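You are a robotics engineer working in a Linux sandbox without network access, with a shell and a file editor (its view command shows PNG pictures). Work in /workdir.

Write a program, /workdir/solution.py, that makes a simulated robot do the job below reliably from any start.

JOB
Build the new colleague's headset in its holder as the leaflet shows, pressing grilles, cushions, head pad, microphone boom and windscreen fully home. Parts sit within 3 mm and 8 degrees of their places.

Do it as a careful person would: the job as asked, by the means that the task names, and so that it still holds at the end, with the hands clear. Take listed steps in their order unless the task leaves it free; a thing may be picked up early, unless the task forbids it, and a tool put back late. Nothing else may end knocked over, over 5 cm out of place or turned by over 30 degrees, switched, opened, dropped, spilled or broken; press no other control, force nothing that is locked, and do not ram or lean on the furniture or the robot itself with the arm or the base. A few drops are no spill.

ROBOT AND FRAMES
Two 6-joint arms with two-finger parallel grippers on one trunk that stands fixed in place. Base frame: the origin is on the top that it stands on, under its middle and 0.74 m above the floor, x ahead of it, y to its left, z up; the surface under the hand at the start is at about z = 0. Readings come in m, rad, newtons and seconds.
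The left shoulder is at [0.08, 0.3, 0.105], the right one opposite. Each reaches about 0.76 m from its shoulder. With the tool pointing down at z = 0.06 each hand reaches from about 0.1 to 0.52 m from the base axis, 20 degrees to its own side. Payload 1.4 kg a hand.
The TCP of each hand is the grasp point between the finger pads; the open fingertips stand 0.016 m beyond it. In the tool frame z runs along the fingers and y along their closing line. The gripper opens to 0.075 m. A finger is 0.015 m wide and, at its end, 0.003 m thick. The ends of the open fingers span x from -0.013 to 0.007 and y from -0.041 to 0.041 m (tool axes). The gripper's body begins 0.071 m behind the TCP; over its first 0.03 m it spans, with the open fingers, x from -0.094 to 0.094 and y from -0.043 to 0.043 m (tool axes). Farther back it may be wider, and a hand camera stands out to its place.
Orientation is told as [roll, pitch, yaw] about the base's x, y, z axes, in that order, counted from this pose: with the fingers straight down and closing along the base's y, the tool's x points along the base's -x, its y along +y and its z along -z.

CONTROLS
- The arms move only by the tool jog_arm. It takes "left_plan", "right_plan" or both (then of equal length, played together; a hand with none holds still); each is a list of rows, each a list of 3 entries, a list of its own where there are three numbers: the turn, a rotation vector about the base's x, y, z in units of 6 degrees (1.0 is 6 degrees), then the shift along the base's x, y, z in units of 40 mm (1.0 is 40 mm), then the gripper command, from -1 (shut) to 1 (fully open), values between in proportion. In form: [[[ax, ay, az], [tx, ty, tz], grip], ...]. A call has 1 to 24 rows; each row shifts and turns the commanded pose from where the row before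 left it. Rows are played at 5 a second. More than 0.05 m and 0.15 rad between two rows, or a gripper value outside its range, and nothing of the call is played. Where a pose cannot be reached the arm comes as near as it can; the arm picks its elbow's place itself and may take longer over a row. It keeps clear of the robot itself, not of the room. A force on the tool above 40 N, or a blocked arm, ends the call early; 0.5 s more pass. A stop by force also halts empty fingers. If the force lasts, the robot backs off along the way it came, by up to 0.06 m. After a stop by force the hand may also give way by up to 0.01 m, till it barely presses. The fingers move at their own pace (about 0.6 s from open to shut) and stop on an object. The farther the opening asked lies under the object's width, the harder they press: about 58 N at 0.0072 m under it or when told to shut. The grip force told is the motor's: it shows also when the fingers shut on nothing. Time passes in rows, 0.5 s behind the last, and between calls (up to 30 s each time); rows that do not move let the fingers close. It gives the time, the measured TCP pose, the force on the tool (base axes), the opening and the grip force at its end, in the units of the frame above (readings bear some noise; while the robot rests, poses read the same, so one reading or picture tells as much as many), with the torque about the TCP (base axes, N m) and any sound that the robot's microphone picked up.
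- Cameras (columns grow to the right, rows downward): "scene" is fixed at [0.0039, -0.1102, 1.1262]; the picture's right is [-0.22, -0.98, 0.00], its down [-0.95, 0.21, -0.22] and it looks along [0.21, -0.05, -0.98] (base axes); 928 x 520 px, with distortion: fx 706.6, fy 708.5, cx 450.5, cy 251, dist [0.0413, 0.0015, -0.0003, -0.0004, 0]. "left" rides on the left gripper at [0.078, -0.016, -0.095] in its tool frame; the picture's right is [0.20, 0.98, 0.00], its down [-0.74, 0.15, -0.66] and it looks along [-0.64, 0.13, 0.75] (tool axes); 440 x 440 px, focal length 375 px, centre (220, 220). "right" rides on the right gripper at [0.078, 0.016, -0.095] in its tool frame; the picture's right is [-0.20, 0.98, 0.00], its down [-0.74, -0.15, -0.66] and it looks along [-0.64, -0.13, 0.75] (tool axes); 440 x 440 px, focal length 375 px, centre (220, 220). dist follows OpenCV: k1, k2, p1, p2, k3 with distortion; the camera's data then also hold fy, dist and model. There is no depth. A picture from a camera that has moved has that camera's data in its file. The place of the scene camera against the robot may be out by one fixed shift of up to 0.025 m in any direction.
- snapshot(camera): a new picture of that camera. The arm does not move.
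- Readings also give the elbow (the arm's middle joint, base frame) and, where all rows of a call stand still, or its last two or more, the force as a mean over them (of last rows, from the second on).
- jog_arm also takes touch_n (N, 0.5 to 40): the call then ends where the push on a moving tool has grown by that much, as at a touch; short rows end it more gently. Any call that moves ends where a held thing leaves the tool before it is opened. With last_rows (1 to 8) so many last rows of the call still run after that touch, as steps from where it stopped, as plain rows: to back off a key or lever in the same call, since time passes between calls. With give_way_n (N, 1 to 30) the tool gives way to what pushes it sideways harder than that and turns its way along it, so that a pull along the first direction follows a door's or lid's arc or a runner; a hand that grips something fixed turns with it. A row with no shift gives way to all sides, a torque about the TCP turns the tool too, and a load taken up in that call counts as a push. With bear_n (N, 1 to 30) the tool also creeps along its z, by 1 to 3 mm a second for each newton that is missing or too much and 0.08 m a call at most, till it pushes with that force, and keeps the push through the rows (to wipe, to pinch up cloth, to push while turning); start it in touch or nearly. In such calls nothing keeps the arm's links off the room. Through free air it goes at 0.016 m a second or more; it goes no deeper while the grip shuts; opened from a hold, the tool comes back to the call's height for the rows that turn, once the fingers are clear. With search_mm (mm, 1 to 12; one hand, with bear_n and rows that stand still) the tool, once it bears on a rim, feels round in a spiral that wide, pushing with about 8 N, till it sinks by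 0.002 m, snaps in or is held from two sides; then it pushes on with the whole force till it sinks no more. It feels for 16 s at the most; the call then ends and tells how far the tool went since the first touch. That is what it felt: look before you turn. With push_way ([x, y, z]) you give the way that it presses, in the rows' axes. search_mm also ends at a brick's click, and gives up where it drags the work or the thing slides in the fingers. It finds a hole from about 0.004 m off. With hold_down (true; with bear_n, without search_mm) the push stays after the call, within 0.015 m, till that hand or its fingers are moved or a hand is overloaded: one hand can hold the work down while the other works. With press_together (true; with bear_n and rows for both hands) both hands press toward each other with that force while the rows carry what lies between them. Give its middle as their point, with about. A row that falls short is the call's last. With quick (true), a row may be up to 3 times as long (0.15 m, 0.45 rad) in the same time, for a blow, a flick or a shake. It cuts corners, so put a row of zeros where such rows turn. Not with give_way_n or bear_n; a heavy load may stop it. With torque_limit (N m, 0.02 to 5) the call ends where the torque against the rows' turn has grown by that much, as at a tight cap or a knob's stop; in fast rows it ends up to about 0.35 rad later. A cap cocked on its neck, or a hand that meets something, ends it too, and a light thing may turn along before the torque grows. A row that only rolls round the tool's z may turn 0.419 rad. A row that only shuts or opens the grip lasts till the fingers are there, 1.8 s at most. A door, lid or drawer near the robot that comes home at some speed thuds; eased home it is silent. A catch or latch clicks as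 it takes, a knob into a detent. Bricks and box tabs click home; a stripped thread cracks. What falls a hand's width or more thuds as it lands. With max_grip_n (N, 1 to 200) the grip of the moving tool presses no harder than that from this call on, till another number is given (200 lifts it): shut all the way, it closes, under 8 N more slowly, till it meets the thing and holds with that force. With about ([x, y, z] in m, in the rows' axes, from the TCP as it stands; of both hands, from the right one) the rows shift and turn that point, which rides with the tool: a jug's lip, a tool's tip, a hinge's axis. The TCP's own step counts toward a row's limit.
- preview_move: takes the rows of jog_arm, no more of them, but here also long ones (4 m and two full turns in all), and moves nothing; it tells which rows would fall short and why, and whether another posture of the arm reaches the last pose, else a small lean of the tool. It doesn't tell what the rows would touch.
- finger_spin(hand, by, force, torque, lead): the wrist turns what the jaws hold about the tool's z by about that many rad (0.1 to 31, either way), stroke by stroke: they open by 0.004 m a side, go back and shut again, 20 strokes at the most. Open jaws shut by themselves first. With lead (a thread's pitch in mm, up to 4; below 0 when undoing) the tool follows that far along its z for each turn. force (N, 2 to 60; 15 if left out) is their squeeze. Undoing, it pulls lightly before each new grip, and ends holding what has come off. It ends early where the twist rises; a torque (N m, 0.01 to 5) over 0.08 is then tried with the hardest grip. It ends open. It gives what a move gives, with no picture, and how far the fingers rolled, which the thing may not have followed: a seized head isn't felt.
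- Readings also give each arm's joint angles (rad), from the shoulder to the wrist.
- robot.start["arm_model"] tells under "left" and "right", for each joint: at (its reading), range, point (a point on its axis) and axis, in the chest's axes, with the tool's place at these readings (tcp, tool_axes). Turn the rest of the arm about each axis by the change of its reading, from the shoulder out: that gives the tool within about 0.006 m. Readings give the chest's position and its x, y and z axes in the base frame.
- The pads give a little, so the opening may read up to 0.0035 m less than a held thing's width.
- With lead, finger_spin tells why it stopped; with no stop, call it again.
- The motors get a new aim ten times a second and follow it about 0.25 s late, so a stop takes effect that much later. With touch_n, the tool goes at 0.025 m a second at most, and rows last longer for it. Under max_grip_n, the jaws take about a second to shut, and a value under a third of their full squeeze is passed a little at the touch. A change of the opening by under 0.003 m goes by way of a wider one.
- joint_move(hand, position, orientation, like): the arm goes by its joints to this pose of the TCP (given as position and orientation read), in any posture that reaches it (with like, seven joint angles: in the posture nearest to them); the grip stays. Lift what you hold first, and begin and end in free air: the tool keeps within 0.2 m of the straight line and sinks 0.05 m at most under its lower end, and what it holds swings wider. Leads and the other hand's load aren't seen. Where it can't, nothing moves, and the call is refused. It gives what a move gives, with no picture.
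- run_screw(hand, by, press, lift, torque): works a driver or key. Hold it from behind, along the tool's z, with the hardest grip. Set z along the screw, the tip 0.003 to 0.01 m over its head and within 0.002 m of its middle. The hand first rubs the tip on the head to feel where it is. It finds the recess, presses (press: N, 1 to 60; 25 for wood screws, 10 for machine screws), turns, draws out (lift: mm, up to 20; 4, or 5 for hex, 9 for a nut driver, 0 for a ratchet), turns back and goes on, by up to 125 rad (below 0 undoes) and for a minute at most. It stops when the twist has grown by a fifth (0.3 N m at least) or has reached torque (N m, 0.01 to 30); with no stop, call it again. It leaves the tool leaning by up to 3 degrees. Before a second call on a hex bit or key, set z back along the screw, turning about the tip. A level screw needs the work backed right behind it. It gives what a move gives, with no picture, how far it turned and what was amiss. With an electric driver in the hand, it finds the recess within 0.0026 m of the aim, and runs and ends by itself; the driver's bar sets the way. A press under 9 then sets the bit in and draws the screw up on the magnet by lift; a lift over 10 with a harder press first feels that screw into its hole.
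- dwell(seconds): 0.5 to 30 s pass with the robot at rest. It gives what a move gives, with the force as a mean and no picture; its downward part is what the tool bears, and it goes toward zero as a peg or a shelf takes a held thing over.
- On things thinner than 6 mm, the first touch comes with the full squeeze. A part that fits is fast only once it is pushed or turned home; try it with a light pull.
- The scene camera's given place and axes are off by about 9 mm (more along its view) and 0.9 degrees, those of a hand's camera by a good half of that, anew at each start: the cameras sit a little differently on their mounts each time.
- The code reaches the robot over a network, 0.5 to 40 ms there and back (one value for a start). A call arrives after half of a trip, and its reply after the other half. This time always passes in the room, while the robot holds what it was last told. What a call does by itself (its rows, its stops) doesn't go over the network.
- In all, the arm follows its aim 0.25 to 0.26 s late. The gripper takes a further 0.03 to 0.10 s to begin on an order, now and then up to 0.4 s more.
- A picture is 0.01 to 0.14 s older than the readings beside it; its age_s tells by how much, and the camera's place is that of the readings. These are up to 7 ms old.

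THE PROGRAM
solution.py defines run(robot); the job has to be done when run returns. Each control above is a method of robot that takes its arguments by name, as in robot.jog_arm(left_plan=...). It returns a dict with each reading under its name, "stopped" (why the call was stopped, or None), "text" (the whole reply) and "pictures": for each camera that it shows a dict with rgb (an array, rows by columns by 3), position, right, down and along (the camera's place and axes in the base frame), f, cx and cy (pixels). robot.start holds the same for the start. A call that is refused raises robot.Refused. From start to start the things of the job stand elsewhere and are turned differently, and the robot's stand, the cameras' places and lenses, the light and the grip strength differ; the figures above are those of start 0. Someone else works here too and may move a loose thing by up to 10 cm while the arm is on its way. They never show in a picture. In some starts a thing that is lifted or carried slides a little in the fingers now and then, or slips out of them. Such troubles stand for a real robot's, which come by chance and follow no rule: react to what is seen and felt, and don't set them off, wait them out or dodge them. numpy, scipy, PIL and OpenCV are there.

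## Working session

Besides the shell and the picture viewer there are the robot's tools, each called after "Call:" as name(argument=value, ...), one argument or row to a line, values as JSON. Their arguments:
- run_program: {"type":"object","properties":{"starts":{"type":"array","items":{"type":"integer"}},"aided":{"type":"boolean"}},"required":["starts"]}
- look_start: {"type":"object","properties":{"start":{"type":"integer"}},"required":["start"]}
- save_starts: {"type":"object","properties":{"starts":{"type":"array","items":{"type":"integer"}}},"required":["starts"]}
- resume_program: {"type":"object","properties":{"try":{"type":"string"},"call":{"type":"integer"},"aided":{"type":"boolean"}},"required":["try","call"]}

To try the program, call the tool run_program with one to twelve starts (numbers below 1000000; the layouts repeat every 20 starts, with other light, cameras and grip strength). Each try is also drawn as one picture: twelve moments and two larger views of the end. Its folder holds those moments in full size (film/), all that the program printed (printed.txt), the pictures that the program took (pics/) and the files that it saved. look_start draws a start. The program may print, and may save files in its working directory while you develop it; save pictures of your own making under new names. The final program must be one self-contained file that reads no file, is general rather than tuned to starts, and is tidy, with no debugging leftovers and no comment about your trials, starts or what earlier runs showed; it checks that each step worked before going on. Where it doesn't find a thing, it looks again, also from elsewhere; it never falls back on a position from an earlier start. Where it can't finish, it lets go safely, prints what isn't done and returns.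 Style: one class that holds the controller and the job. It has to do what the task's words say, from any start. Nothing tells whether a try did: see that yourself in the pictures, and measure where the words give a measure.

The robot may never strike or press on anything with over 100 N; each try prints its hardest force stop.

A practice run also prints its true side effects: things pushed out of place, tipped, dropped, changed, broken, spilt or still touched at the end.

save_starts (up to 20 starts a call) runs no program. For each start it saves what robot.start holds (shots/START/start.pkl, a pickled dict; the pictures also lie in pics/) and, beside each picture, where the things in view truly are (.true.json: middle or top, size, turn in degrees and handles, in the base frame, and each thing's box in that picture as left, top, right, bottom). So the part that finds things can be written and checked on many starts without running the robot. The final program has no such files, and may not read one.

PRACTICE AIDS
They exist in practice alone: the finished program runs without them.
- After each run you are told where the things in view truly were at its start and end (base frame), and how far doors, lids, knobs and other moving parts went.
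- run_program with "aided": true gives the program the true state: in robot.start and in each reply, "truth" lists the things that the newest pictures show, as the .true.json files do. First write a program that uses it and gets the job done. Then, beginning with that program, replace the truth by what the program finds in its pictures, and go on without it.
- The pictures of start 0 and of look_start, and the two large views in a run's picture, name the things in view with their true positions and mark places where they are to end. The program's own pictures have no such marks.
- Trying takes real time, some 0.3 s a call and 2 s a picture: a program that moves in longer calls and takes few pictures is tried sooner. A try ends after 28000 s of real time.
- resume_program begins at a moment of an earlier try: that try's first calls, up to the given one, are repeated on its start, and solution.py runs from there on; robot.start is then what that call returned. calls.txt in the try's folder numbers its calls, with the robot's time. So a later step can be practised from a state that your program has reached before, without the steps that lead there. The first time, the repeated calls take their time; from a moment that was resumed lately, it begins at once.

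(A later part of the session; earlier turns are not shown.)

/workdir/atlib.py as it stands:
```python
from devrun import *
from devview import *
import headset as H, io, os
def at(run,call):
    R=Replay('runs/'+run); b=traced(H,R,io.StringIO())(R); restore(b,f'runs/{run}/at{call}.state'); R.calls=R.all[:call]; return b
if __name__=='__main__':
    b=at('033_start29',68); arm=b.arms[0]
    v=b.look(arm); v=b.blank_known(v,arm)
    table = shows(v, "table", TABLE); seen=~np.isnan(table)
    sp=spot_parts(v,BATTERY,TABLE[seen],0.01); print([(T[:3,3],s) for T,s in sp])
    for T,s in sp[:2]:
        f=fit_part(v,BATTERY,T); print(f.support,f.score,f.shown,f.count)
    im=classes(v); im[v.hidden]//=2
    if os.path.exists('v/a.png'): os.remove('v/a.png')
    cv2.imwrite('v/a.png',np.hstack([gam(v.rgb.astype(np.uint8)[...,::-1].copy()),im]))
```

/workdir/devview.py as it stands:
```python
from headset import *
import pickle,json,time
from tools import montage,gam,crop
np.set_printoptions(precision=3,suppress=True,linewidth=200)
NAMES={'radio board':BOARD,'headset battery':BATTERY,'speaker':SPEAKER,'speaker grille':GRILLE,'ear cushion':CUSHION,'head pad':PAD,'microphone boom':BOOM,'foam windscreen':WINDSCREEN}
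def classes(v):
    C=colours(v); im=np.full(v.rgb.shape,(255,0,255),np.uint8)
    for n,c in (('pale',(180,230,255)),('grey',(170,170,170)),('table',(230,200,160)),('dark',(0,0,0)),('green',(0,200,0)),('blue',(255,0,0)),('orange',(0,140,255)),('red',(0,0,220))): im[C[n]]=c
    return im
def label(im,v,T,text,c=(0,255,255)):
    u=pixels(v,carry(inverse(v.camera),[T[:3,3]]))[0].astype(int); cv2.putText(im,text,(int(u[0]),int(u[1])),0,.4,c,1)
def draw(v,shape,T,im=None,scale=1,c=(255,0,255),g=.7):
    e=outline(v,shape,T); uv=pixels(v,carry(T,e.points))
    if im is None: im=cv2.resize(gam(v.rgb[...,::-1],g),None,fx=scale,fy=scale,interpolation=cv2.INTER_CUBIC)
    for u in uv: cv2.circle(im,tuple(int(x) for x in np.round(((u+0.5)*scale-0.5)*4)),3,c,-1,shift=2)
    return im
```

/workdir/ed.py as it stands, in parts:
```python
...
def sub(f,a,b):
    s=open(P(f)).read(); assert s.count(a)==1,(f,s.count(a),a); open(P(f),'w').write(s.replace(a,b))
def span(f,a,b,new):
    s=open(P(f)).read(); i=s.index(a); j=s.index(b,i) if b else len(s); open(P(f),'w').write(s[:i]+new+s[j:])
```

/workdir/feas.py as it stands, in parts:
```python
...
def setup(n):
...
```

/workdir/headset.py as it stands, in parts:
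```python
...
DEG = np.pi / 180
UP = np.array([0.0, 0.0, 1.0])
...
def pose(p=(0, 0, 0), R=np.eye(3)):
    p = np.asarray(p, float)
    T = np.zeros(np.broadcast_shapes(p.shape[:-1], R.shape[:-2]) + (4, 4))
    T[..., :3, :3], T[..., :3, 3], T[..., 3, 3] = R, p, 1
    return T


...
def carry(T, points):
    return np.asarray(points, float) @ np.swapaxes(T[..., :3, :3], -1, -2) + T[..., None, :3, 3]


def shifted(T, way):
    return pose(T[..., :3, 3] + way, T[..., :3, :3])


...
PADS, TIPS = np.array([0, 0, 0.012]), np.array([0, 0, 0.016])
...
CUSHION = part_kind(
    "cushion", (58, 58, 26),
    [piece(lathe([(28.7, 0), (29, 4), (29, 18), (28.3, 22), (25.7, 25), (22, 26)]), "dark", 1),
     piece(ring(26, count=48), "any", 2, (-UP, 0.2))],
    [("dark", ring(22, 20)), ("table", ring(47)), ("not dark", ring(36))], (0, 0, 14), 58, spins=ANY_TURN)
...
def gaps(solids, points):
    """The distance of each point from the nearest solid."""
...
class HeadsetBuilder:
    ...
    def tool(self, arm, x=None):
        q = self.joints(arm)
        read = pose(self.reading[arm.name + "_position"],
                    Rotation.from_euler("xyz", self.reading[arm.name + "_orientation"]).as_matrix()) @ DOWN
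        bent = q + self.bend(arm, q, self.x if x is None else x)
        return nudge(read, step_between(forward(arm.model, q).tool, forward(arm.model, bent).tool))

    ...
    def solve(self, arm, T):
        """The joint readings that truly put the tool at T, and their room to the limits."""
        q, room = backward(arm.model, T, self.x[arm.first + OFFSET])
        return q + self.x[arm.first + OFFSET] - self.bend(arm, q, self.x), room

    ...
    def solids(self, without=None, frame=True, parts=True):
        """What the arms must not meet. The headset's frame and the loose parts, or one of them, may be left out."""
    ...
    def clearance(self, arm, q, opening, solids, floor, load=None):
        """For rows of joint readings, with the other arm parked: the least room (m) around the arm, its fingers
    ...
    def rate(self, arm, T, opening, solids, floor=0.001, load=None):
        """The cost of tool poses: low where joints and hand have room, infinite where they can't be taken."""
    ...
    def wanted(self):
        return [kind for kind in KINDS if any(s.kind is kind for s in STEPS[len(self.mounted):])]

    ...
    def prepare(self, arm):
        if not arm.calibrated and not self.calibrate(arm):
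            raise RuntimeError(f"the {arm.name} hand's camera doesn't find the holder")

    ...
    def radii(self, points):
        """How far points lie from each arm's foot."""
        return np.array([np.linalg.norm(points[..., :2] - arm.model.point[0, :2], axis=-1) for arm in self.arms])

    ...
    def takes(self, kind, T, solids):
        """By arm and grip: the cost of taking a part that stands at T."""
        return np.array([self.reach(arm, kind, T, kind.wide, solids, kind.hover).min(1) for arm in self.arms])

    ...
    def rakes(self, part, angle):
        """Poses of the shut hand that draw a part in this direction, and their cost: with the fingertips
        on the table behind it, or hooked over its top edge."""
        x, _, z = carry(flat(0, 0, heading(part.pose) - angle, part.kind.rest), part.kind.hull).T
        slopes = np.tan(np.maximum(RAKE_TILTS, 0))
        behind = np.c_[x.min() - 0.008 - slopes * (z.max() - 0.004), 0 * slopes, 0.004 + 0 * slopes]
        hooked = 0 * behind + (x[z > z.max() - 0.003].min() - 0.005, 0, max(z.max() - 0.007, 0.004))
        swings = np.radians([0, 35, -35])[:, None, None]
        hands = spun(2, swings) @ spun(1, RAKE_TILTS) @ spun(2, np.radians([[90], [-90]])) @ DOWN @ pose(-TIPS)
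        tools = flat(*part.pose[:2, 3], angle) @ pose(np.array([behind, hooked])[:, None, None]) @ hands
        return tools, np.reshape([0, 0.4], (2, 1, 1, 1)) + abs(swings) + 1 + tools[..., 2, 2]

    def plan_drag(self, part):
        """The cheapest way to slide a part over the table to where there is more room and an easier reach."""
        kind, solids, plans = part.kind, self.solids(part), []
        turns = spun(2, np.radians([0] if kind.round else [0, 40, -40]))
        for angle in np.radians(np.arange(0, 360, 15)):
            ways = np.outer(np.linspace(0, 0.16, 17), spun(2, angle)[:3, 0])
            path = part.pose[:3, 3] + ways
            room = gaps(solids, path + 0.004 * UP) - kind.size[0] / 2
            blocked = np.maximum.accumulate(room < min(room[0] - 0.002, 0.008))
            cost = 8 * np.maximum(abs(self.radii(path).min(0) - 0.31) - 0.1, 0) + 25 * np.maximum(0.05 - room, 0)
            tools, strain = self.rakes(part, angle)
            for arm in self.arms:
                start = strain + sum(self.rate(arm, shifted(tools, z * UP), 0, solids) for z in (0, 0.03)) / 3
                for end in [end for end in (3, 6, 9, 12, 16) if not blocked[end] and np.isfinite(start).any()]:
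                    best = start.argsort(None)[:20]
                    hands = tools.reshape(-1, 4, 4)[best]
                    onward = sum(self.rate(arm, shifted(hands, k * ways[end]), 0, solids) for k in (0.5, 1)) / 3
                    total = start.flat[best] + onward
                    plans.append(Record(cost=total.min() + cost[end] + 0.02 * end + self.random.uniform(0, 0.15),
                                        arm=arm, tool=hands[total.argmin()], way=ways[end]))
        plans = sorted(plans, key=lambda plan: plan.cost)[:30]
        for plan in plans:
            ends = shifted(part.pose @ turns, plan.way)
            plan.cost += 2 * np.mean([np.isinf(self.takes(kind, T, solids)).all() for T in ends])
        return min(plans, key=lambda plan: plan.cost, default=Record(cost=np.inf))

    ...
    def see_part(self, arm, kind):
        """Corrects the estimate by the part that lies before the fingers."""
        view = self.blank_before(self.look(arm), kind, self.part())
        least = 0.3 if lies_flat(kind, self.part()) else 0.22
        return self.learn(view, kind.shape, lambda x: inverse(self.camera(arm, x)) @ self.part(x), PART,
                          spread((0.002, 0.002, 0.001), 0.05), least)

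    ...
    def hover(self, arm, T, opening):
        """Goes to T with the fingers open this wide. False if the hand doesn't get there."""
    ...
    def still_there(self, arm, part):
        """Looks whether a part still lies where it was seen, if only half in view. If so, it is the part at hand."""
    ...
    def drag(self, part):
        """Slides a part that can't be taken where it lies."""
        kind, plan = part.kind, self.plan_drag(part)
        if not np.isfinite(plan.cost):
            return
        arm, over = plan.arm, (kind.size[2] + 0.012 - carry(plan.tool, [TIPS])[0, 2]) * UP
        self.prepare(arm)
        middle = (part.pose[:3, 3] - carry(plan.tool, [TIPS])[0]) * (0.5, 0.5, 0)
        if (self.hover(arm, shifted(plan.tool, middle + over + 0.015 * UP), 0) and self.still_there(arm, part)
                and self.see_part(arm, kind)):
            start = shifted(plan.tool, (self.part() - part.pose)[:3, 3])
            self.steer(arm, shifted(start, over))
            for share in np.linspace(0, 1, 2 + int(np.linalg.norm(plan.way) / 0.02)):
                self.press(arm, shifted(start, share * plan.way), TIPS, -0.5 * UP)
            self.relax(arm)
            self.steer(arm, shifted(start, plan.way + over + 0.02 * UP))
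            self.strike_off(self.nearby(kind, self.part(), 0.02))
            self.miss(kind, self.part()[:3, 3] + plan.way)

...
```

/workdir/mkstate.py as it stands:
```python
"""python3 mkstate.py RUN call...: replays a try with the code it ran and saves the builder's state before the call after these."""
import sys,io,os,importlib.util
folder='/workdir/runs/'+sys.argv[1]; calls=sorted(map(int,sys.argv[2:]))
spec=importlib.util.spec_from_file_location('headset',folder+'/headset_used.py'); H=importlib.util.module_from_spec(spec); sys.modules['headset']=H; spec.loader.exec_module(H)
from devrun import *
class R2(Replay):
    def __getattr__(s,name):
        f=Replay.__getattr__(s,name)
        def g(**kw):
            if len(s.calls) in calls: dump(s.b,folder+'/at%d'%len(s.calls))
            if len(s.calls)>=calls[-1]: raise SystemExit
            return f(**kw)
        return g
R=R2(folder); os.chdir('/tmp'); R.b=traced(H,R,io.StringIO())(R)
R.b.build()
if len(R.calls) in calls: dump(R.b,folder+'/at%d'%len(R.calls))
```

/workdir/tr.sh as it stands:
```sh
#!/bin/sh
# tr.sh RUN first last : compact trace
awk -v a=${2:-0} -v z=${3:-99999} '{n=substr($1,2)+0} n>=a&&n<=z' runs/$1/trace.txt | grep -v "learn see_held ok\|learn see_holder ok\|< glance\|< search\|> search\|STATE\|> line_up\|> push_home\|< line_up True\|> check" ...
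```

```bash
cd /workdir && ./tr.sh 047_start68 | awk '/carry_out cushion/{c++} c==2' | head -40 | cut -c1-150; ./tr.sh 047_start54 | grep -B3 -A1 "PLAY CUT" | cut -c1-150 | head -40
```

```text
[359] > carry_out cushion
glance [359]
[362] > pick right cushion
[367] learn see_part ok sup 0.88 n 149 surp 2 [ 0.9 2.2 -0.8 1.5 -3.9 11.3]
[369] learn see_part ok sup 0.87 n 172 surp 1 [ 0. 0. -1. 1.3 -0.7 3.4]
[370] press 2 F [ 0.5 -0.1 6.4]
[371] FEEL True shift 0.2 tip now 1.2 F [0.5, -0.1, 6.4] mount [ 0. -0. -0.]
[373] learn see_part ok sup 0.85 n 177 surp 2 [-0.5 -0.9 -1.7 1.2 1. -0.1]
[375] learn see_part ok sup 0.87 n 173 surp 1 [-0.4 -0.6 -1. 1. 1.7 -1.6]
[377] learn see_part ok sup 0.86 n 176 surp 0 [-0.2 -0.4 -0.6 1. -0.2 0.6]
[379] learn see_part ok sup 0.87 n 177 surp 0 [-0.1 -0.4 -0.4 0.9 0.3 -0.1]
[381] learn see_part ok sup 0.86 n 176 surp 1 [-0.5 -0.9 -0.7 0.9 1.1 -1.9]
[384] < pick True
[384] > mount right cushion
[387] work True [ 1.5 1.3 34.8 7.3 -0.7 -4. ] w 56.4
[389] work True [ 0.1 0.5 20.2 6.1 -4.5 4.1] w 56.4
[391] work True [-0.2 0.3 18. 5.8 -2. -9.1] w 56.4
[392] press 0 F [0.2 0.6 0.2]
[393] work True [-0.3 -0.4 9.2 3.5 1.7 5. ] w 56.4
[394] press 0 F [ 0.1 -0.4 0.4]
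[395] work True [-0.4 -0.2 1.8 4.7 -0.9 -2. ] w 56.4
[396] HEARD snap
[396] press 0 F [ 1.2 -0.4 1.6]
[396] < push_home True
[400] BACK True stayed 0.27 came 0.15 moved 7.4 w 66.6
[402] CHECK True cushion 0.88 [ 0.1 -0. 0. ]
[402] < mount True
[402] < carry_out None
[402] > carry_out head pad
[402] > pick right head pad
[407] learn see_part ok sup 0.55 n 185 surp 0 [ 0.6 0.4 1.2 -0.4 -0.7 -1.8]
[409] learn see_part ok sup 0.54 n 198 surp 0 [-0.2 -0.5 0.3 -0.4 -1.2 -1.8]
[410] press 2 F [ 1.5 -1.2 6.1]
[411] FEEL True shift 0.3 tip now 2.0 F [1.5, -1.2, 6.1] mount [ 0. -0. -0.]
[413] learn see_part ok sup 0.52 n 203 surp 1 [ 0.2 -0.7 -0.2 -0.2 0.6 -2.5]
[415] learn see_part ok sup 0.52 n 203 surp 0 [ 0. -0.5 0.1 -0.5 -0.7 -1.6]
[417] learn see_part ok sup 0.53 n 201 surp 0 [-0.1 -0.3 0.1 -0.7 -0.5 -1.1]
[420] < pick True
[420] > put_down right
[426] press 2 F [-0.4 0.1 4.5]
[460] > pick left microphone boom
[461] REFUSED [2] 4 .014 m and 0.017 rad; no clear posture reaches the last pose from here; it does with the tool turned by [0.506, 0.087, 0.052] rad 
[462] REFUSED [1] 3 0.003 m and 0.0 rad; no clear posture reaches the last pose from here; it does with the tool turned by [0.506, 0.087, 0.052] rad a
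[464] PLAY CUT None [('left ', "row 11 (row 11: the arm would meet the robot's body; short by 0.011 m and 0.0 rad)")]
[467] learn see_part ok sup 0.71 n 158 surp 0 [-0.4 -0.1 -0.1 -0.4 0.6 -0.8]
[468] PLAY CUT None [('left ', "row 1 (row 1: the arm would meet the robot's body; short by 0.009 m and 0.017 rad)")]
[469] < pick False
[469] > pick left microphone boom
[474] learn see_part ok sup 0.62 n 146 surp 0 [ 0.2 0.2 0.2 -0.8 3.7 -2.7]
[475] PLAY CUT None [('left ', "row 1 (row 1: the arm would meet the robot's body; short by 0.009 m and 0.0 rad)")]
[476] < pick False
[476] > pick left microphone boom
[482] learn see_part ok sup 0.68 n 155 surp 0 [ 0.5 0.1 -0.2 -0. 1.4 -0.9]
[483] PLAY CUT None [('left ', "row 1 (row 1: the arm would meet the robot's body; short by 0.01 m and 0.017 rad)")]
[484] < pick False
[484] > pick left microphone boom
[490] learn see_part ok sup 0.70 n 186 surp 0 [-0.2 0. 0.5 1.8 1.5 0.7]
[492] learn see_part ok sup 0.68 n 195 surp 0 [-0.1 -0. 0.2 0.9 0.5 0.6]
[493] PLAY CUT None [('left ', "row 3 (row 3: the arm would meet the robot's body; short by 0.003 m and 0.0 rad)")]
[493] press 2 F [0.1 0.4 3.5]
```

```bash
cd /workdir && ./tr.sh 047_start68 | awk '/carry_out cushion/{c++} c==1' | head -22 | cut -c1-150; grep -c "" runs/047_start68/trace.txt; grep -E "REFUSED" runs/047_start68/trace.txt | cut -c1-170 | head -5
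```

```text
[278] > carry_out cushion
[278] > drag cushion
[278] < drag None
[278] > drag cushion
[278] < drag None
[278] > drag cushion
[278] < drag None
[278] > drag cushion
[278] < drag None
[278] > drag cushion
[278] < drag None
[278] > drag cushion
[282] learn see_part ok sup 0.84 n 168 surp 2 [ 1.6 -1.1 4.9 -6.9 11.1 2.3]
[284] press 0 F [-0.8 0.6 2. ]
[285] press 0 F [2.6 1.2 1.4]
[286] press 0 F [1.4 0.8 2.1]
[288] < drag None
glance [288]
[291] > drag cushion
[295] learn see_part ok sup 0.89 n 128 surp 0 [-0.1 -0. 0.7 -3.8 -3.7 3.7]
[297] press 0 F [-0.6 0.7 1.3]
[298] press 0 F [3. 0.4 2.6]
632
```

```bash
cd /workdir && timeout 280 python3 mkstate.py 047_start68 277 >/dev/null; cat > t.py <<'E'
from atlib import *
b=at('047_start68',277); b.tried=[]
part=[p for p in b.loose if p.kind is CUSHION and p.sure][0]; print(part.pose[:3,3])
kind=CUSHION
for i in range(6):
    plan=b.plan_drag(part); arm=plan.arm
    over=(kind.size[2] + 0.012 - carry(plan.tool, [TIPS])[0, 2]) * UP
    middle = (part.pose[:3, 3] - carry(plan.tool, [TIPS])[0]) * (0.5, 0.5, 0)
    T=shifted(plan.tool, middle + over + 0.015 * UP); q,play=b.solve(arm,T)
    print(arm.name,'cost %.2f'%plan.cost,plan.way,'over %.3f'%over[2],q,'play %.3f'%play,'clear',np.round(b.clearance(arm,q[None],0,b.solids(),0.02),4).ravel(),'tilt %.0f'%(np.arccos(-T[2,2])/DEG))
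    arm.barred.append(q)
E
python3 t.py
```

```text
[ 0.711 -0.198  0.   ]
right cost 4.77 [0.026 0.015 0.   ] over 0.034 [ 0.171  1.153  0.394  1.081  1.418 -1.864] play -0.026 clear [0.026 0.032] tilt 30
right cost 4.88 [0.026 0.015 0.   ] over 0.034 [ 0.171  1.153  0.394  1.081  1.418 -1.864] play -0.026 clear [0.026 0.032] tilt 30
right cost 4.89 [0.026 0.015 0.   ] over 0.034 [ 0.171  1.153  0.394  1.081  1.418 -1.864] play -0.026 clear [0.026 0.032] tilt 30
right cost 4.97 [0.026 0.015 0.   ] over 0.034 [ 0.171  1.153  0.394  1.081  1.418 -1.864] play -0.026 clear [0.026 0.032] tilt 30
right cost 5.11 [0.026 0.015 0.   ] over 0.034 [ 0.171  1.153  0.394  1.081  1.418 -1.864] play -0.026 clear [0.026 0.032] tilt 30
right cost 5.25 [-0.026 -0.015  0.   ] over 0.019 [ 0.156  0.851  1.247  0.115  1.292 -1.776] play 0.284 clear [0.025 0.031] tilt 54
```

```bash
cd /workdir && cat > e.py <<'E'
from ed import *
sub('6','''        """Poses of the shut hand that draw a part in this direction, and their cost: with the fingertips
        on the table behind it, or hooked over its top edge."""''','''        """Poses of the shut hand that draw a part in this direction, with the fingertips on the table behind it
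        or hooked over its top edge; for each a pose above it from which to look at the part, and their cost."""''')
sub('6','''        return tools, np.reshape([0, 0.4], (2, 1, 1, 1)) + abs(swings) + 1 + tools[..., 2, 2]
''','''        ups = (part.pose[:3, 3] * (1, 1, 0) + (part.kind.size[2] + 0.027) * UP - carry(tools, [TIPS])[..., 0, :])
        cost = np.reshape([0, 0.4], (2, 1, 1, 1)) + abs(swings) + 1 + tools[..., 2, 2]
        return tools.reshape(-1, 4, 4), shifted(tools, ups * (0.5, 0.5, 1)).reshape(-1, 4, 4), cost.ravel()
'''.replace('ups = (part.pose[:3, 3] * (1, 1, 0) + (part.kind.size[2] + 0.027) * UP - carry(tools, [TIPS])[..., 0, :])','ups = part.pose[:3, 3] * (1, 1, 0) + (part.kind.size[2] + 0.027) * UP - carry(tools, [TIPS])[..., 0, :]'))
span('6','''            room = gaps(solids, path + 0.004 * UP)''','''        plans = sorted(plans, key''','''            room, radii = gaps(solids, path + 0.004 * UP) - kind.size[0] / 2, self.radii(path).min(0)
            blocked = np.maximum.accumulate(room < min(room[0] - 0.002, 0.008))
            cost = (8 * np.maximum(abs(radii - 0.31) - 0.1, 0) + 60 * np.maximum(radii - max(radii[0], 0.5), 0)
                    + 25 * np.maximum(0.05 - room, 0))
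            tools, aboves, strain = self.rakes(part, angle)
            for arm in self.arms:
                start = strain + (self.rate(arm, tools, 0, solids) + self.rate(arm, aboves, 0, solids)) / 3
                for end in [end for end in (3, 6, 9, 12, 16) if not blocked[end] and np.isfinite(start).any()]:
                    some = start.argsort()[:20]
                    onward = sum(self.rate(arm, shifted(tools[some], k * ways[end]), 0, solids) for k in (0.5, 1)) / 3
                    total = start[some] + onward
                    best = some[total.argmin()]
                    plans.append(Record(cost=total.min() + cost[end] + 0.02 * end + self.random.uniform(0, 0.15),
                                        arm=arm, tool=tools[best], above=aboves[best], way=ways[end]))
''')
span('6','''        arm, over = plan.arm, (kind.size[2] + 0.012''','''            start = shifted(plan.tool''','''        arm, over = plan.arm, (plan.above[2, 3] - plan.tool[2, 3] - 0.015) * UP
        self.prepare(arm)
        if self.hover(arm, plan.above, 0) and self.still_there(arm, part) and self.see_part(arm, kind):
''')
E
python3 e.py && sh mk.sh; awk 'length>120' headset.py; cat > t.py <<'E'
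from atlib import *
b=at('047_start68',277); b.tried=[]
part=[p for p in b.loose if p.kind is CUSHION and p.sure][0]; print(part.pose[:3,3])
for i in range(3):
    plan=b.plan_drag(part); arm=plan.arm
    T=plan.above; q,play=b.solve(arm,T)
    print(arm.name,'cost %.2f'%plan.cost,plan.way,(plan.above-plan.tool)[:3,3],q,'play %.3f'%play,'tilt %.0f'%(np.arccos(-T[2,2])/DEG))
    arm.barred.append(q)
E
python3 t.py; sed -n '/def rakes/,/def plan_salvage/p;/def drag/,/def pick/p' src/6_handling.py; cat feas.py | head -60
```

```text
[ 0.711 -0.198  0.   ]
right cost 5.27 [-0.026 -0.015  0.   ] [-0.013 -0.008  0.034] [ 0.156  0.851  1.247  0.115  1.292 -1.776] play 0.284 tilt 54
right cost 5.50 [-0.026 -0.015  0.   ] [-0.013 -0.008  0.034] [ 0.147  0.825  1.406 -0.143  1.259 -1.741] play 0.319 tilt 61
right cost 5.72 [-0.026 -0.015  0.   ] [-0.013 -0.008  0.034] [0.009 1.057 0.852 0.34  1.177 1.267] play 0.203 tilt 54
    def rakes(self, part, angle):
        """Poses of the shut hand that draw a part in this direction, with the fingertips on the table behind it
        or hooked over its top edge; for each a pose above it from which to look at the part, and their cost."""
        x, _, z = carry(flat(0, 0, heading(part.pose) - angle, part.kind.rest), part.kind.hull).T
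        slopes = np.tan(np.maximum(RAKE_TILTS, 0))
        behind = np.c_[x.min() - 0.008 - slopes * (z.max() - 0.004), 0 * slopes, 0.004 + 0 * slopes]
        hooked = 0 * behind + (x[z > z.max() - 0.003].min() - 0.005, 0, max(z.max() - 0.007, 0.004))
        swings = np.radians([0, 35, -35])[:, None, None]
        hands = spun(2, swings) @ spun(1, RAKE_TILTS) @ spun(2, np.radians([[90], [-90]])) @ DOWN @ pose(-TIPS)
        tools = flat(*part.pose[:2, 3], angle) @ pose(np.array([behind, hooked])[:, None, None]) @ hands
        ups = part.pose[:3, 3] * (1, 1, 0) + (part.kind.size[2] + 0.027) * UP - carry(tools, [TIPS])[..., 0, :]
        cost = np.reshape([0, 0.4], (2, 1, 1, 1)) + abs(swings) + 1 + tools[..., 2, 2]
        return tools.reshape(-1, 4, 4), shifted(tools, ups * (0.5, 0.5, 1)).reshape(-1, 4, 4), cost.ravel()

    def plan_drag(self, part):
        """The cheapest way to slide a part over the table to where there is more room and an easier reach."""
        kind, solids, plans = part.kind, self.solids(part), []
        turns = spun(2, np.radians([0] if kind.round else [0, 40, -40]))
        for angle in np.radians(np.arange(0, 360, 15)):
            ways = np.outer(np.linspace(0, 0.16, 17), spun(2, angle)[:3, 0])
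            path = part.pose[:3, 3] + ways
            room, radii = gaps(solids, path + 0.004 * UP) - kind.size[0] / 2, self.radii(path).min(0)
            blocked = np.maximum.accumulate(room < min(room[0] - 0.002, 0.008))
            cost = (8 * np.maximum(abs(radii - 0.31) - 0.1, 0) + 60 * np.maximum(radii - max(radii[0], 0.5), 0)
                    + 25 * np.maximum(0.05 - room, 0))
            tools, aboves, strain = self.rakes(part, angle)
            for arm in self.arms:
                start = strain + (self.rate(arm, tools, 0, solids) + self.rate(arm, aboves, 0, solids)) / 3
                for end in [end for end in (3, 6, 9, 12, 16) if not blocked[end] and np.isfinite(start).any()]:
                    some = start.argsort()[:20]
                    onward = sum(self.rate(arm, shifted(tools[some], k * ways[end]), 0, solids) for k in (0.5, 1)) / 3
                    total = start[some] + onward
                    best = some[total.argmin()]
                    plans.append(Record(cost=total.min() + cost[end] + 0.02 * end + self.random.uniform(0, 0.15),
                                        arm=arm, tool=tools[best], above=aboves[best], way=ways[end]))
        plans = sorted(plans, key=lambda plan: plan.cost)[:30]
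        for plan in plans:
            ends = shifted(part.pose @ turns, plan.way)
            plan.cost += 2 * np.mean([np.isinf(self.takes(kind, T, solids)).all() for T in ends])
        return min(plans, key=lambda plan: plan.cost, default=Record(cost=np.inf))

    def plan_salvage(self, part):
    def drag(self, part):
        """Slides a part that can't be taken where it lies."""
        kind, plan = part.kind, self.plan_drag(part)
        if not np.isfinite(plan.cost):
            return
        arm, over = plan.arm, (plan.above[2, 3] - plan.tool[2, 3] - 0.015) * UP
        self.prepare(arm)
        if self.hover(arm, plan.above, 0) and self.still_there(arm, part) and self.see_part(arm, kind):
            start = shifted(plan.tool, (self.part() - part.pose)[:3, 3])
            self.steer(arm, shifted(start, over))
            for share in np.linspace(0, 1, 2 + int(np.linalg.norm(plan.way) / 0.02)):
                self.press(arm, shifted(start, share * plan.way), TIPS, -0.5 * UP)
            self.relax(arm)
            self.steer(arm, shifted(start, plan.way + over + 0.02 * UP))
            self.strike_off(self.nearby(kind, self.part(), 0.02))
            self.miss(kind, self.part()[:3, 3] + plan.way)

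    def pick(self, arm, part, grip):
from devview import *
import glob
def setup(n):
    st=pickle.load(open(f'shots/{n}/start.pkl','rb')); b=HeadsetBuilder(Record(start=st))
    tr={}; L=None
    for c in ('scene','left','right'):
        j=json.load(open(f'shots/{n}/pics/000_{c}.true.json')); j=j if isinstance(j,list) else j.get('things',j)
        for t in j: tr[(t['name'],tuple(t['centre']))]=t
    for t in tr.values():
        x,y,z=t['centre']; yaw=t['yaw']*DEG
        if t['name']=='headset frame': b.holder_anchor=flat(x,y,yaw+np.pi/2)@pose((-.055,0,0))
        elif t['name']=='leaflet': L=flat(x,y,yaw+np.pi/2)@pose((-.085,0,0))
        elif t['name'] in NAMES:
            k=NAMES[t['name']]; b.loose.append(Record(kind=k,pose=flat(x,y,yaw+np.pi/2*k.lying,k.rest),score=1,sure=True))
    if b.holder_anchor is None or L is None: print('skip',n,[k[0] for k in tr]); return
    b.leaflet=inverse(b.holder_anchor)@L
    return b
if __name__=='__main__':
  for n in range(11,20):
    b=setup(n)
    if b is None: continue
    line_=[]; loose=b.loose
    for i,s in enumerate(STEPS):
        b.mounted=STEPS[:i]; b.loose=[p for p in loose if p.kind in b.wanted()]
        on=np.array([b.reach_seat(a,s).min(1) for a in b.arms])
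        pl=[b.plan(p,on) for p in loose if p.kind is s.kind]
        tk=[b.plan(p,np.zeros_like(on)).cost for p in loose if p.kind is s.kind]
        for p,t in zip([p for p in loose if p.kind is s.kind],tk):
            if i not in (3,5,7) and not np.isfinite(t): print('     ',n,s.kind.name,p.pose[:2,3],'r %.2f'%min(np.linalg.norm(p.pose[:2,3]-a.model.point[0,:2]) for a in b.arms),'yaw %.0f'%(heading(p.pose)/DEG),'gap %.3f'%(gaps(b.solids(p),p.pose[None,:3,3])[0]),'inH',(inverse(b.holder())@p.pose)[:2,3])
        if i in (3,5,7): line_.append('%.1f'%on.min()); continue
        line_.append('%s %s%.1f:'%(s.kind.name.split()[-1][:3],'LR'[on.min(1).argmin()],on.min())+','.join('%.1f'%p.cost if np.isfinite(p.cost) else 'f' if np.isfinite(t) else 'D' for p,t in zip(pl,tk)))
    if n>10: print(n,'%3.0f'%(heading(b.holder())/DEG),' '.join(line_))
```

```bash
cd /workdir && cat > t.py <<'E'
from feas import *
for n in range(20):
    b=setup(n)
    if b is None: continue
    loose=b.loose; out=[]
    for k in KINDS:
        i=[j for j,s in enumerate(STEPS) if s.kind is k][0]; b.mounted=STEPS[:i]; b.loose=[p for p in loose if p.kind in b.wanted()]
        for p in [p for p in loose if p.kind is k]:
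            if not np.isfinite(b.takes(k,p.pose,b.solids(p))).any():
                pl=b.plan_drag(p); r=b.radii(p.pose[:3,3]).min()
                out.append('%s r%.2f c%.1f %s'%(k.name.split()[-1][:4],r,pl.cost,'->%.2f'%b.radii(p.pose[:3,3]+pl.way).min() if np.isfinite(pl.cost) else ''))
    if out: print(n,'; '.join(out))
E
timeout 550 python3 t.py 2>&1 | cut -c1-200
```

```text
3 wind r0.66 c1.9 ->0.51
4 batt r0.09 c0.9 ->0.18
5 boar r0.71 c2.1 ->0.55; spea r0.73 c5.7 ->0.70
6 pad r0.63 c1.1 ->0.47; wind r0.60 c0.8 ->0.44
7 batt r0.53 c0.4 ->0.41
8 cush r0.66 c5.2 ->0.64; wind r0.61 c0.8 ->0.45
9 batt r0.20 c1.3 ->0.19; gril r0.62 c1.0 ->0.46
skip 11 ['radio board', 'headset battery', 'speaker', 'speaker', 'speaker grille', 'ear cushion', 'speaker grille', 'ear cushion', 'head pad', 'microphone boom', 'foam windscreen']
13 wind r0.62 c0.9 ->0.46
14 spea r0.64 c2.0 ->0.51
skip 15 ['radio board', 'headset battery', 'speaker', 'speaker', 'speaker grille', 'ear cushion', 'speaker grille', 'ear cushion', 'head pad', 'microphone boom', 'foam windscreen', 'headset frame']
skip 16 ['radio board', 'headset battery', 'speaker', 'speaker', 'speaker grille', 'ear cushion', 'speaker grille', 'ear cushion', 'head pad', 'microphone boom', 'foam windscreen']
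17 cush r0.71 c2.5 ->0.55; wind r0.61 c0.9 ->0.46
skip 18 ['radio board', 'headset battery', 'speaker', 'speaker', 'speaker grille', 'ear cushion', 'speaker grille', 'ear cushion', 'head pad', 'microphone boom', 'foam windscreen', 'headset frame']
skip 19 ['radio board', 'headset battery', 'speaker', 'speaker', 'speaker grille', 'ear cushion', 'speaker grille', 'ear cushion', 'head pad', 'microphone boom', 'foam windscreen', 'headset frame']
```

Call:
run_program(
  starts=[73,74,75,76,77,78,79,80,83,85,88,89],
)

```text
start 73: the program ran to its end; ended at 861 s after 672 calls; force stops 0; side effects: none; picture: runs/048_start73/film.png
truly, at the start (base frame, m): radio board middle [0.123, 0.167, 0.006], turned 170.0 degrees; headset battery middle [0.29, -0.277, 0.006], turned 115.0 degrees; speaker middle [0.232, -0.185, 0.006], turned -106.0 degrees; speaker middle [0.49, -0.293, 0.006], turned -8.0 degrees; speaker grille middle [0.104, -0.091, 0.005], turned 126.0 degrees; ear cushion middle [0.261, 0.023, 0.013], turned -79.0 degrees; speaker grille middle [0.379, -0.416, 0.005], turned -8.0 degrees; head pad middle [0.552, -0.432, 0.012], turned 134.0 degrees; microphone boom middle [0.086, 0.09, 0.006], turned 58.0 degrees; foam windscreen middle [0.676, -0.285, 0.011], turned 84.0 degrees; headset frame middle [0.378, -0.117, 0.041], turned -45.0 degrees; leaflet middle [0.489, 0.102, 0.133], turned -45.0 degrees
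truly, at the end (base frame, m): speaker grille middle [0.375, -0.191, 0.055], turned 15.0 degrees; ear cushion middle [0.305, -0.119, 0.057], turned -41.0 degrees; speaker grille middle [0.305, -0.119, 0.055], turned 44.0 degrees; ear cushion middle [0.375, -0.191, 0.057], turned 112.0 degrees; head pad middle [0.445, -0.052, 0.044], turned -46.0 degrees; microphone boom middle [0.235, -0.187, 0.037], turned -46.0 degrees; foam windscreen middle [0.191, -0.23, 0.038], turned -46.0 degrees; headset frame middle [0.379, -0.117, 0.041], turned -46.0 degrees
cpu 80

start 74: the program ran to its end; ended at 3144 s after 1758 calls; force stops 0; side effects: none; picture: runs/048_start74/film.png
truly, at the start (base frame, m): radio board middle [0.117, 0.016, 0.006], turned 38.0 degrees; headset battery middle [0.176, -0.152, 0.006], turned -87.0 degrees; speaker middle [0.088, -0.053, 0.006], turned 51.0 degrees; speaker middle [0.686, -0.154, 0.006], turned -3.0 degrees; speaker grille middle [0.233, 0.213, 0.005], turned 12.0 degrees; ear cushion middle [0.164, 0.133, 0.013], turned 56.0 degrees; speaker grille middle [0.425, -0.243, 0.005], turned 60.0 degrees; ear cushion middle [0.482, -0.155, 0.013], turned 180.0 degrees; head pad middle [0.134, -0.124, 0.012], turned -148.0 degrees; microphone boom middle [0.058, 0.132, 0.006], turned 56.0 degrees; foam windscreen middle [0.536, -0.381, 0.011], turned 82.0 degrees; headset frame middle [0.307, -0.046, 0.041], turned -45.0 degrees; leaflet middle [0.536, 0.066, 0.133], turned -47.0 degrees
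truly, at the end (base frame, m): speaker grille middle [0.234, -0.049, 0.055], turned -6.0 degrees; ear cushion middle [0.305, -0.119, 0.057], turned 78.0 degrees; speaker grille middle [0.305, -0.119, 0.055], turned 106.0 degrees; ear cushion middle [0.234, -0.049, 0.057], turned -105.0 degrees; head pad middle [0.374, 0.02, 0.044], turned -45.0 degrees; microphone boom middle [0.165, -0.118, 0.038], turned -45.0 degrees; foam windscreen middle [0.122, -0.161, 0.038], turned -45.0 degrees
cpu 464

start 75: the program ran to its end; ended at 682 s after 626 calls; force stops 0; side effects: none; picture: runs/048_start75/film.png
truly, at the start (base frame, m): radio board middle [0.423, -0.006, 0.006], turned 64.0 degrees; headset battery middle [0.209, -0.384, 0.006], turned 75.0 degrees; speaker middle [0.264, -0.027, 0.006], turned -60.0 degrees; speaker middle [0.261, -0.481, 0.006], turned 149.0 degrees; speaker grille middle [0.168, -0.008, 0.005], turned -71.0 degrees; ear cushion middle [0.469, 0.169, 0.013], turned 4.0 degrees; speaker grille middle [0.328, -0.688, 0.005], turned -48.0 degrees; ear cushion middle [0.394, -0.451, 0.013], turned -56.0 degrees; head pad middle [0.318, -0.566, 0.012], turned -120.0 degrees; microphone boom middle [0.344, 0.11, 0.006], turned 25.0 degrees; foam windscreen middle [0.457, -0.575, 0.011], turned -27.0 degrees; headset frame middle [0.334, -0.2, 0.041], turned -90.0 degrees
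truly, at the end (base frame, m): speaker grille middle [0.281, -0.15, 0.055], turned -60.0 degrees; ear cushion middle [0.281, -0.25, 0.057], turned -67.0 degrees; speaker grille middle [0.281, -0.25, 0.055], turned -79.0 degrees; ear cushion middle [0.281, -0.15, 0.057], turned -86.0 degrees; head pad middle [0.429, -0.2, 0.044], turned -90.0 degrees; microphone boom middle [0.183, -0.151, 0.037], turned -89.0 degrees; foam windscreen middle [0.122, -0.152, 0.037], turned -89.0 degrees; headset frame middle [0.335, -0.2, 0.041], turned -90.0 degrees
cpu 43

start 76: the program ran to its end; ended at 758 s after 649 calls; force stops 0; side effects: none; picture: runs/048_start76/film.png
truly, at the start (base frame, m): radio board middle [0.158, -0.244, 0.006], turned -88.0 degrees; headset battery middle [0.2, -0.293, 0.006], turned -145.0 degrees; speaker middle [0.289, 0.229, 0.006], turned -23.0 degrees; speaker middle [0.03, -0.471, 0.006], turned 110.0 degrees; speaker grille middle [0.214, 0.165, 0.005], turned 19.0 degrees; ear cushion middle [0.162, -0.037, 0.013], turned -17.0 degrees; speaker grille middle [0.268, -0.427, 0.005], turned 15.0 degrees; ear cushion middle [0.133, -0.619, 0.013], turned 46.0 degrees; head pad middle [0.462, -0.517, 0.012], turned -18.0 degrees; microphone boom middle [0.256, 0.035, 0.006], turned 32.0 degrees; foam windscreen middle [0.403, -0.455, 0.011], turned 9.0 degrees
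truly, at the end (base frame, m): speaker grille middle [0.279, -0.25, 0.055], turned 69.0 degrees; ear cushion middle [0.281, -0.15, 0.057], turned -7.0 degrees; speaker grille middle [0.281, -0.15, 0.055], turned 49.0 degrees; ear cushion middle [0.279, -0.25, 0.057], turned 72.0 degrees; head pad middle [0.427, -0.204, 0.044], turned -92.0 degrees; microphone boom middle [0.183, -0.147, 0.037], turned -92.0 degrees; foam windscreen middle [0.122, -0.145, 0.037], turned -92.0 degrees; headset frame middle [0.334, -0.201, 0.041], turned -92.0 degrees
cpu 59

start 77: the program ran to its end; ended at 961 s after 742 calls; force stops 0; side effects: none; picture: runs/048_start77/film.png
truly, at the start (base frame, m): radio board middle [0.299, 0.155, 0.006], turned 4.0 degrees; headset battery middle [0.302, -0.228, 0.006], turned 123.0 degrees; speaker middle [0.167, -0.093, 0.006], turned 106.0 degrees; speaker middle [0.564, -0.213, 0.006], turned 143.0 degrees; speaker grille middle [0.233, 0.184, 0.005], turned 78.0 degrees; ear cushion middle [0.252, 0.077, 0.013], turned 29.0 degrees; speaker grille middle [0.457, -0.317, 0.005], turned -86.0 degrees; ear cushion middle [0.772, -0.278, 0.013], turned 35.0 degrees; head pad middle [0.368, -0.538, 0.012], turned 25.0 degrees; microphone boom middle [0.17, 0.011, 0.006], turned 45.0 degrees; foam windscreen middle [0.66, -0.424, 0.011], turned 37.0 degrees; headset frame middle [0.378, -0.117, 0.041], turned -45.0 degrees; leaflet middle [0.558, 0.063, 0.133], turned -45.0 degrees
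truly, at the end (base frame, m): speaker grille middle [0.305, -0.119, 0.055], turned 85.0 degrees; ear cushion middle [0.376, -0.19, 0.057], turned 44.0 degrees; ear cushion middle [0.305, -0.119, 0.057], turned 112.0 degrees; head pad middle [0.445, -0.05, 0.044], turned -46.0 degrees; microphone boom middle [0.236, -0.188, 0.038], turned -45.0 degrees; foam windscreen middle [0.193, -0.231, 0.038], turned -45.0 degrees; headset frame middle [0.379, -0.116, 0.041], turned -45.0 degrees
cpu 74

start 78: the program ran to its end; ended at 836 s after 726 calls; force stops 0; side effects: none; picture: runs/048_start78/film.png
truly, at the start (base frame, m): radio board middle [0.353, 0.016, 0.006], turned 128.0 degrees; headset battery middle [0.255, -0.457, 0.006], turned -43.0 degrees; speaker middle [0.42, 0.016, 0.006], turned 30.0 degrees; speaker middle [0.183, -0.363, 0.006], turned -168.0 degrees; speaker grille middle [0.133, 0.118, 0.005], turned -68.0 degrees; ear cushion middle [0.329, 0.268, 0.013], turned 176.0 degrees; speaker grille middle [0.074, -0.479, 0.005], turned 174.0 degrees; ear cushion middle [0.288, -0.648, 0.013], turned 18.0 degrees; head pad middle [0.209, -0.533, 0.012], turned -113.0 degrees; microphone boom middle [0.255, -0.001, 0.006], turned 0.0 degrees; foam windscreen middle [0.424, -0.605, 0.011], turned 10.0 degrees; headset frame middle [0.334, -0.2, 0.041], turned -90.0 degrees
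truly, at the end (base frame, m): speaker grille middle [0.281, -0.25, 0.055], turned -40.0 degrees; ear cushion middle [0.281, -0.15, 0.057], turned 163.0 degrees; speaker grille middle [0.281, -0.15, 0.055], turned -160.0 degrees; ear cushion middle [0.281, -0.25, 0.057], turned 126.0 degrees; head pad middle [0.429, -0.2, 0.044], turned -91.0 degrees; microphone boom middle [0.183, -0.151, 0.038], turned -89.0 degrees; foam windscreen middle [0.122, -0.152, 0.038], turned -89.0 degrees; headset frame middle [0.335, -0.2, 0.041], turned -90.0 degrees
cpu 56

start 79: the program ran to its end; ended at 646 s after 562 calls; force stops 0; side effects: none; picture: runs/048_start79/film.png
truly, at the start (base frame, m): radio board middle [0.146, 0.231, 0.006], turned -84.0 degrees; headset battery middle [0.268, -0.46, 0.006], turned 116.0 degrees; speaker middle [0.27, 0.141, 0.006], turned 167.0 degrees; speaker middle [0.498, -0.605, 0.006], turned 105.0 degrees; speaker grille middle [0.061, -0.16, 0.005], turned -114.0 degrees; ear cushion middle [0.237, -0.023, 0.013], turned 179.0 degrees; speaker grille middle [0.226, -0.599, 0.005], turned -33.0 degrees; ear cushion middle [0.124, -0.503, 0.013], turned 43.0 degrees; head pad middle [0.267, -0.392, 0.012], turned 7.0 degrees; microphone boom middle [0.388, 0.092, 0.006], turned -3.0 degrees; foam windscreen middle [0.357, -0.466, 0.011], turned 1.0 degrees; headset frame middle [0.284, -0.2, 0.041], turned -90.0 degrees
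truly, at the end (base frame, m): speaker grille middle [0.23, -0.15, 0.055], turned -70.0 degrees; ear cushion middle [0.23, -0.15, 0.057], turned -139.0 degrees; speaker grille middle [0.231, -0.25, 0.055], turned -70.0 degrees; ear cushion middle [0.231, -0.25, 0.057], turned 53.0 degrees; head pad middle [0.378, -0.2, 0.044], turned -90.0 degrees; microphone boom middle [0.133, -0.151, 0.036], turned -91.0 degrees; foam windscreen middle [0.072, -0.151, 0.035], turned -90.0 degrees; headset frame middle [0.285, -0.2, 0.041], turned -90.0 degrees
cpu 40

start 80: the program ran to its end; ended at 682 s after 566 calls; force stops 0; side effects: none; picture: runs/048_start80/film.png
truly, at the start (base frame, m): radio board middle [0.294, 0.209, 0.006], turned 70.0 degrees; headset battery middle [0.373, -0.406, 0.006], turned 91.0 degrees; speaker middle [0.373, 0.339, 0.006], turned 99.0 degrees; speaker middle [0.272, -0.261, 0.006], turned 34.0 degrees; speaker grille middle [0.101, 0.068, 0.005], turned 65.0 degrees; ear cushion middle [0.139, 0.199, 0.013], turned -45.0 degrees; speaker grille middle [0.243, -0.574, 0.005], turned -105.0 degrees; ear cushion middle [0.135, -0.112, 0.013], turned -117.0 degrees; head pad middle [0.168, -0.237, 0.012], turned -25.0 degrees; microphone boom middle [0.302, 0.12, 0.006], turned 36.0 degrees; foam windscreen middle [0.467, -0.447, 0.011], turned 38.0 degrees; headset frame middle [0.334, -0.1, 0.041], turned -90.0 degrees; leaflet middle [0.567, -0.124, 0.133], turned -88.0 degrees
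truly, at the end (base frame, m): speaker grille middle [0.281, -0.05, 0.055], turned 49.0 degrees; ear cushion middle [0.281, -0.05, 0.057], turned 14.0 degrees; speaker grille middle [0.279, -0.15, 0.055], turned -91.0 degrees; ear cushion middle [0.279, -0.15, 0.057], turned 176.0 degrees; head pad middle [0.427, -0.104, 0.044], turned -91.0 degrees; microphone boom middle [0.184, -0.047, 0.037], turned -92.0 degrees; foam windscreen middle [0.123, -0.044, 0.038], turned -92.0 degrees; headset frame middle [0.334, -0.101, 0.041], turned -92.0 degrees
cpu 50

start 83: the program ran to its end; ended at 1243 s after 730 calls; force stops 0; side effects: none; picture: runs/048_start83/film.png
truly, at the start (base frame, m): radio board middle [0.293, 0.061, 0.006], turned 81.0 degrees; speaker middle [0.201, 0.016, 0.006], turned 159.0 degrees; speaker middle [0.624, -0.327, 0.006], turned 98.0 degrees; speaker grille middle [0.225, -0.212, 0.005], turned -178.0 degrees; ear cushion middle [0.287, 0.214, 0.013], turned -88.0 degrees; ear cushion middle [0.566, -0.244, 0.013], turned -96.0 degrees; head pad middle [0.462, -0.276, 0.012], turned -79.0 degrees; microphone boom middle [0.099, 0.11, 0.006], turned 72.0 degrees; foam windscreen middle [0.719, -0.221, 0.011], turned 6.0 degrees; headset frame middle [0.378, -0.117, 0.041], turned -45.0 degrees; leaflet middle [0.565, 0.043, 0.133], turned -44.0 degrees
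truly, at the end (base frame, m): speaker grille middle [0.375, -0.191, 0.055], turned 115.0 degrees; ear cushion middle [0.287, 0.214, 0.013], turned -88.0 degrees; speaker grille middle [0.304, -0.12, 0.055], turned -105.0 degrees; ear cushion middle [0.304, -0.12, 0.057], turned 8.0 degrees; head pad middle [0.462, -0.276, 0.012], turned -79.0 degrees; microphone boom middle [0.099, 0.11, 0.006], turned 72.0 degrees; foam windscreen middle [0.719, -0.221, 0.011], turned 6.0 degrees; headset frame middle [0.378, -0.117, 0.041], turned -45.0 degrees
Stopped: no cushion was found within reach. Not mounted: cushion, head pad, microphone boom, windscreen
cpu 123

start 85: the program ran to its end; ended at 977 s after 769 calls; force stops 0; side effects: none; picture: runs/048_start85/film.png
truly, at the start (base frame, m): radio board middle [0.762, 0.395, 0.006], turned -150.0 degrees; headset battery middle [0.132, 0.162, 0.006], turned 72.0 degrees; speaker middle [0.787, 0.318, 0.006], turned -172.0 degrees; speaker middle [0.179, 0.138, 0.006], turned 33.0 degrees; speaker grille middle [0.232, 0.226, 0.005], turned 148.0 degrees; ear cushion middle [0.433, 0.346, 0.013], turned 69.0 degrees; speaker grille middle [0.194, 0.043, 0.005], turned 152.0 degrees; ear cushion middle [-0.026, -0.135, 0.013], turned -147.0 degrees; head pad middle [0.164, -0.054, 0.012], turned 165.0 degrees; microphone boom middle [0.604, 0.237, 0.006], turned -37.0 degrees; headset frame middle [0.378, 0.117, 0.041], turned -135.0 degrees; leaflet middle [0.558, -0.063, 0.133], turned -135.0 degrees
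truly, at the end (base frame, m): ear cushion middle [0.375, 0.191, 0.057], turned 23.0 degrees; ear cushion middle [0.305, 0.119, 0.057], turned 31.0 degrees; head pad middle [0.445, 0.051, 0.044], turned -135.0 degrees; microphone boom middle [0.305, 0.259, 0.037], turned -134.0 degrees; foam windscreen middle [0.262, 0.301, 0.038], turned -134.0 degrees; headset frame middle [0.378, 0.117, 0.041], turned -135.0 degrees
cpu 95

start 88: the program ran to its end; ended at 1045 s after 760 calls; force stops 0; side effects: none; picture: runs/048_start88/film.png
truly, at the start (base frame, m): radio board middle [0.305, 0.019, 0.006], turned -103.0 degrees; headset battery middle [0.379, -0.53, 0.006], turned 116.0 degrees; speaker middle [0.017, 0.108, 0.006], turned -12.0 degrees; speaker middle [0.475, -0.317, 0.006], turned 113.0 degrees; speaker grille middle [0.195, -0.03, 0.005], turned 68.0 degrees; ear cushion middle [0.215, 0.07, 0.013], turned 27.0 degrees; speaker grille middle [0.346, -0.417, 0.005], turned -73.0 degrees; ear cushion middle [0.715, -0.195, 0.013], turned 102.0 degrees; head pad middle [0.544, -0.348, 0.012], turned 139.0 degrees; microphone boom middle [0.186, 0.206, 0.006], turned 31.0 degrees; foam windscreen middle [0.665, -0.284, 0.011], turned 22.0 degrees; headset frame middle [0.378, -0.117, 0.041], turned -45.0 degrees; leaflet middle [0.558, 0.063, 0.133], turned -45.0 degrees
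truly, at the end (base frame, m): speaker grille middle [0.305, -0.119, 0.055], turned 53.0 degrees; ear cushion middle [0.375, -0.191, 0.057], turned 39.0 degrees; ear cushion middle [0.305, -0.119, 0.057], turned -150.0 degrees; head pad middle [0.446, -0.052, 0.044], turned -46.0 degrees; microphone boom middle [0.235, -0.187, 0.036], turned -47.0 degrees; foam windscreen middle [0.191, -0.23, 0.034], turned -45.0 degrees; headset frame middle [0.379, -0.117, 0.041], turned -46.0 degrees
cpu 94

start 89: the program ran to its end; ended at 758 s after 617 calls; force stops 0; side effects: none; picture: runs/048_start89/film.png
truly, at the start (base frame, m): radio board middle [0.394, 0.318, 0.006], turned -1.0 degrees; headset battery middle [0.036, 0.097, 0.006], turned 94.0 degrees; speaker middle [0.44, 0.486, 0.006], turned -149.0 degrees; speaker middle [0.246, -0.111, 0.006], turned 146.0 degrees; speaker grille middle [0.622, 0.554, 0.005], turned -89.0 degrees; ear cushion middle [0.552, 0.162, 0.013], turned 119.0 degrees; speaker grille middle [0.298, -0.226, 0.005], turned 33.0 degrees; ear cushion middle [0.144, 0.059, 0.013], turned 180.0 degrees; head pad middle [0.167, 0.213, 0.012], turned -159.0 degrees; microphone boom middle [0.578, 0.388, 0.006], turned -63.0 degrees; foam windscreen middle [0.188, -0.06, 0.011], turned -6.0 degrees; leaflet middle [0.558, -0.063, 0.133], turned -135.0 degrees; headset frame middle [0.378, 0.117, 0.041], turned -135.0 degrees
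truly, at the end (base frame, m): speaker grille middle [0.305, 0.119, 0.055], turned -75.0 degrees; ear cushion middle [0.305, 0.119, 0.057], turned 174.0 degrees; speaker grille middle [0.376, 0.19, 0.055], turned 35.0 degrees; ear cushion middle [0.376, 0.19, 0.057], turned -166.0 degrees; head pad middle [0.445, 0.05, 0.044], turned -135.0 degrees; microphone boom middle [0.306, 0.259, 0.037], turned -134.0 degrees; foam windscreen middle [0.262, 0.301, 0.036], turned -134.0 degrees; headset frame middle [0.379, 0.116, 0.041], turned -135.0 degrees
cpu 60
```

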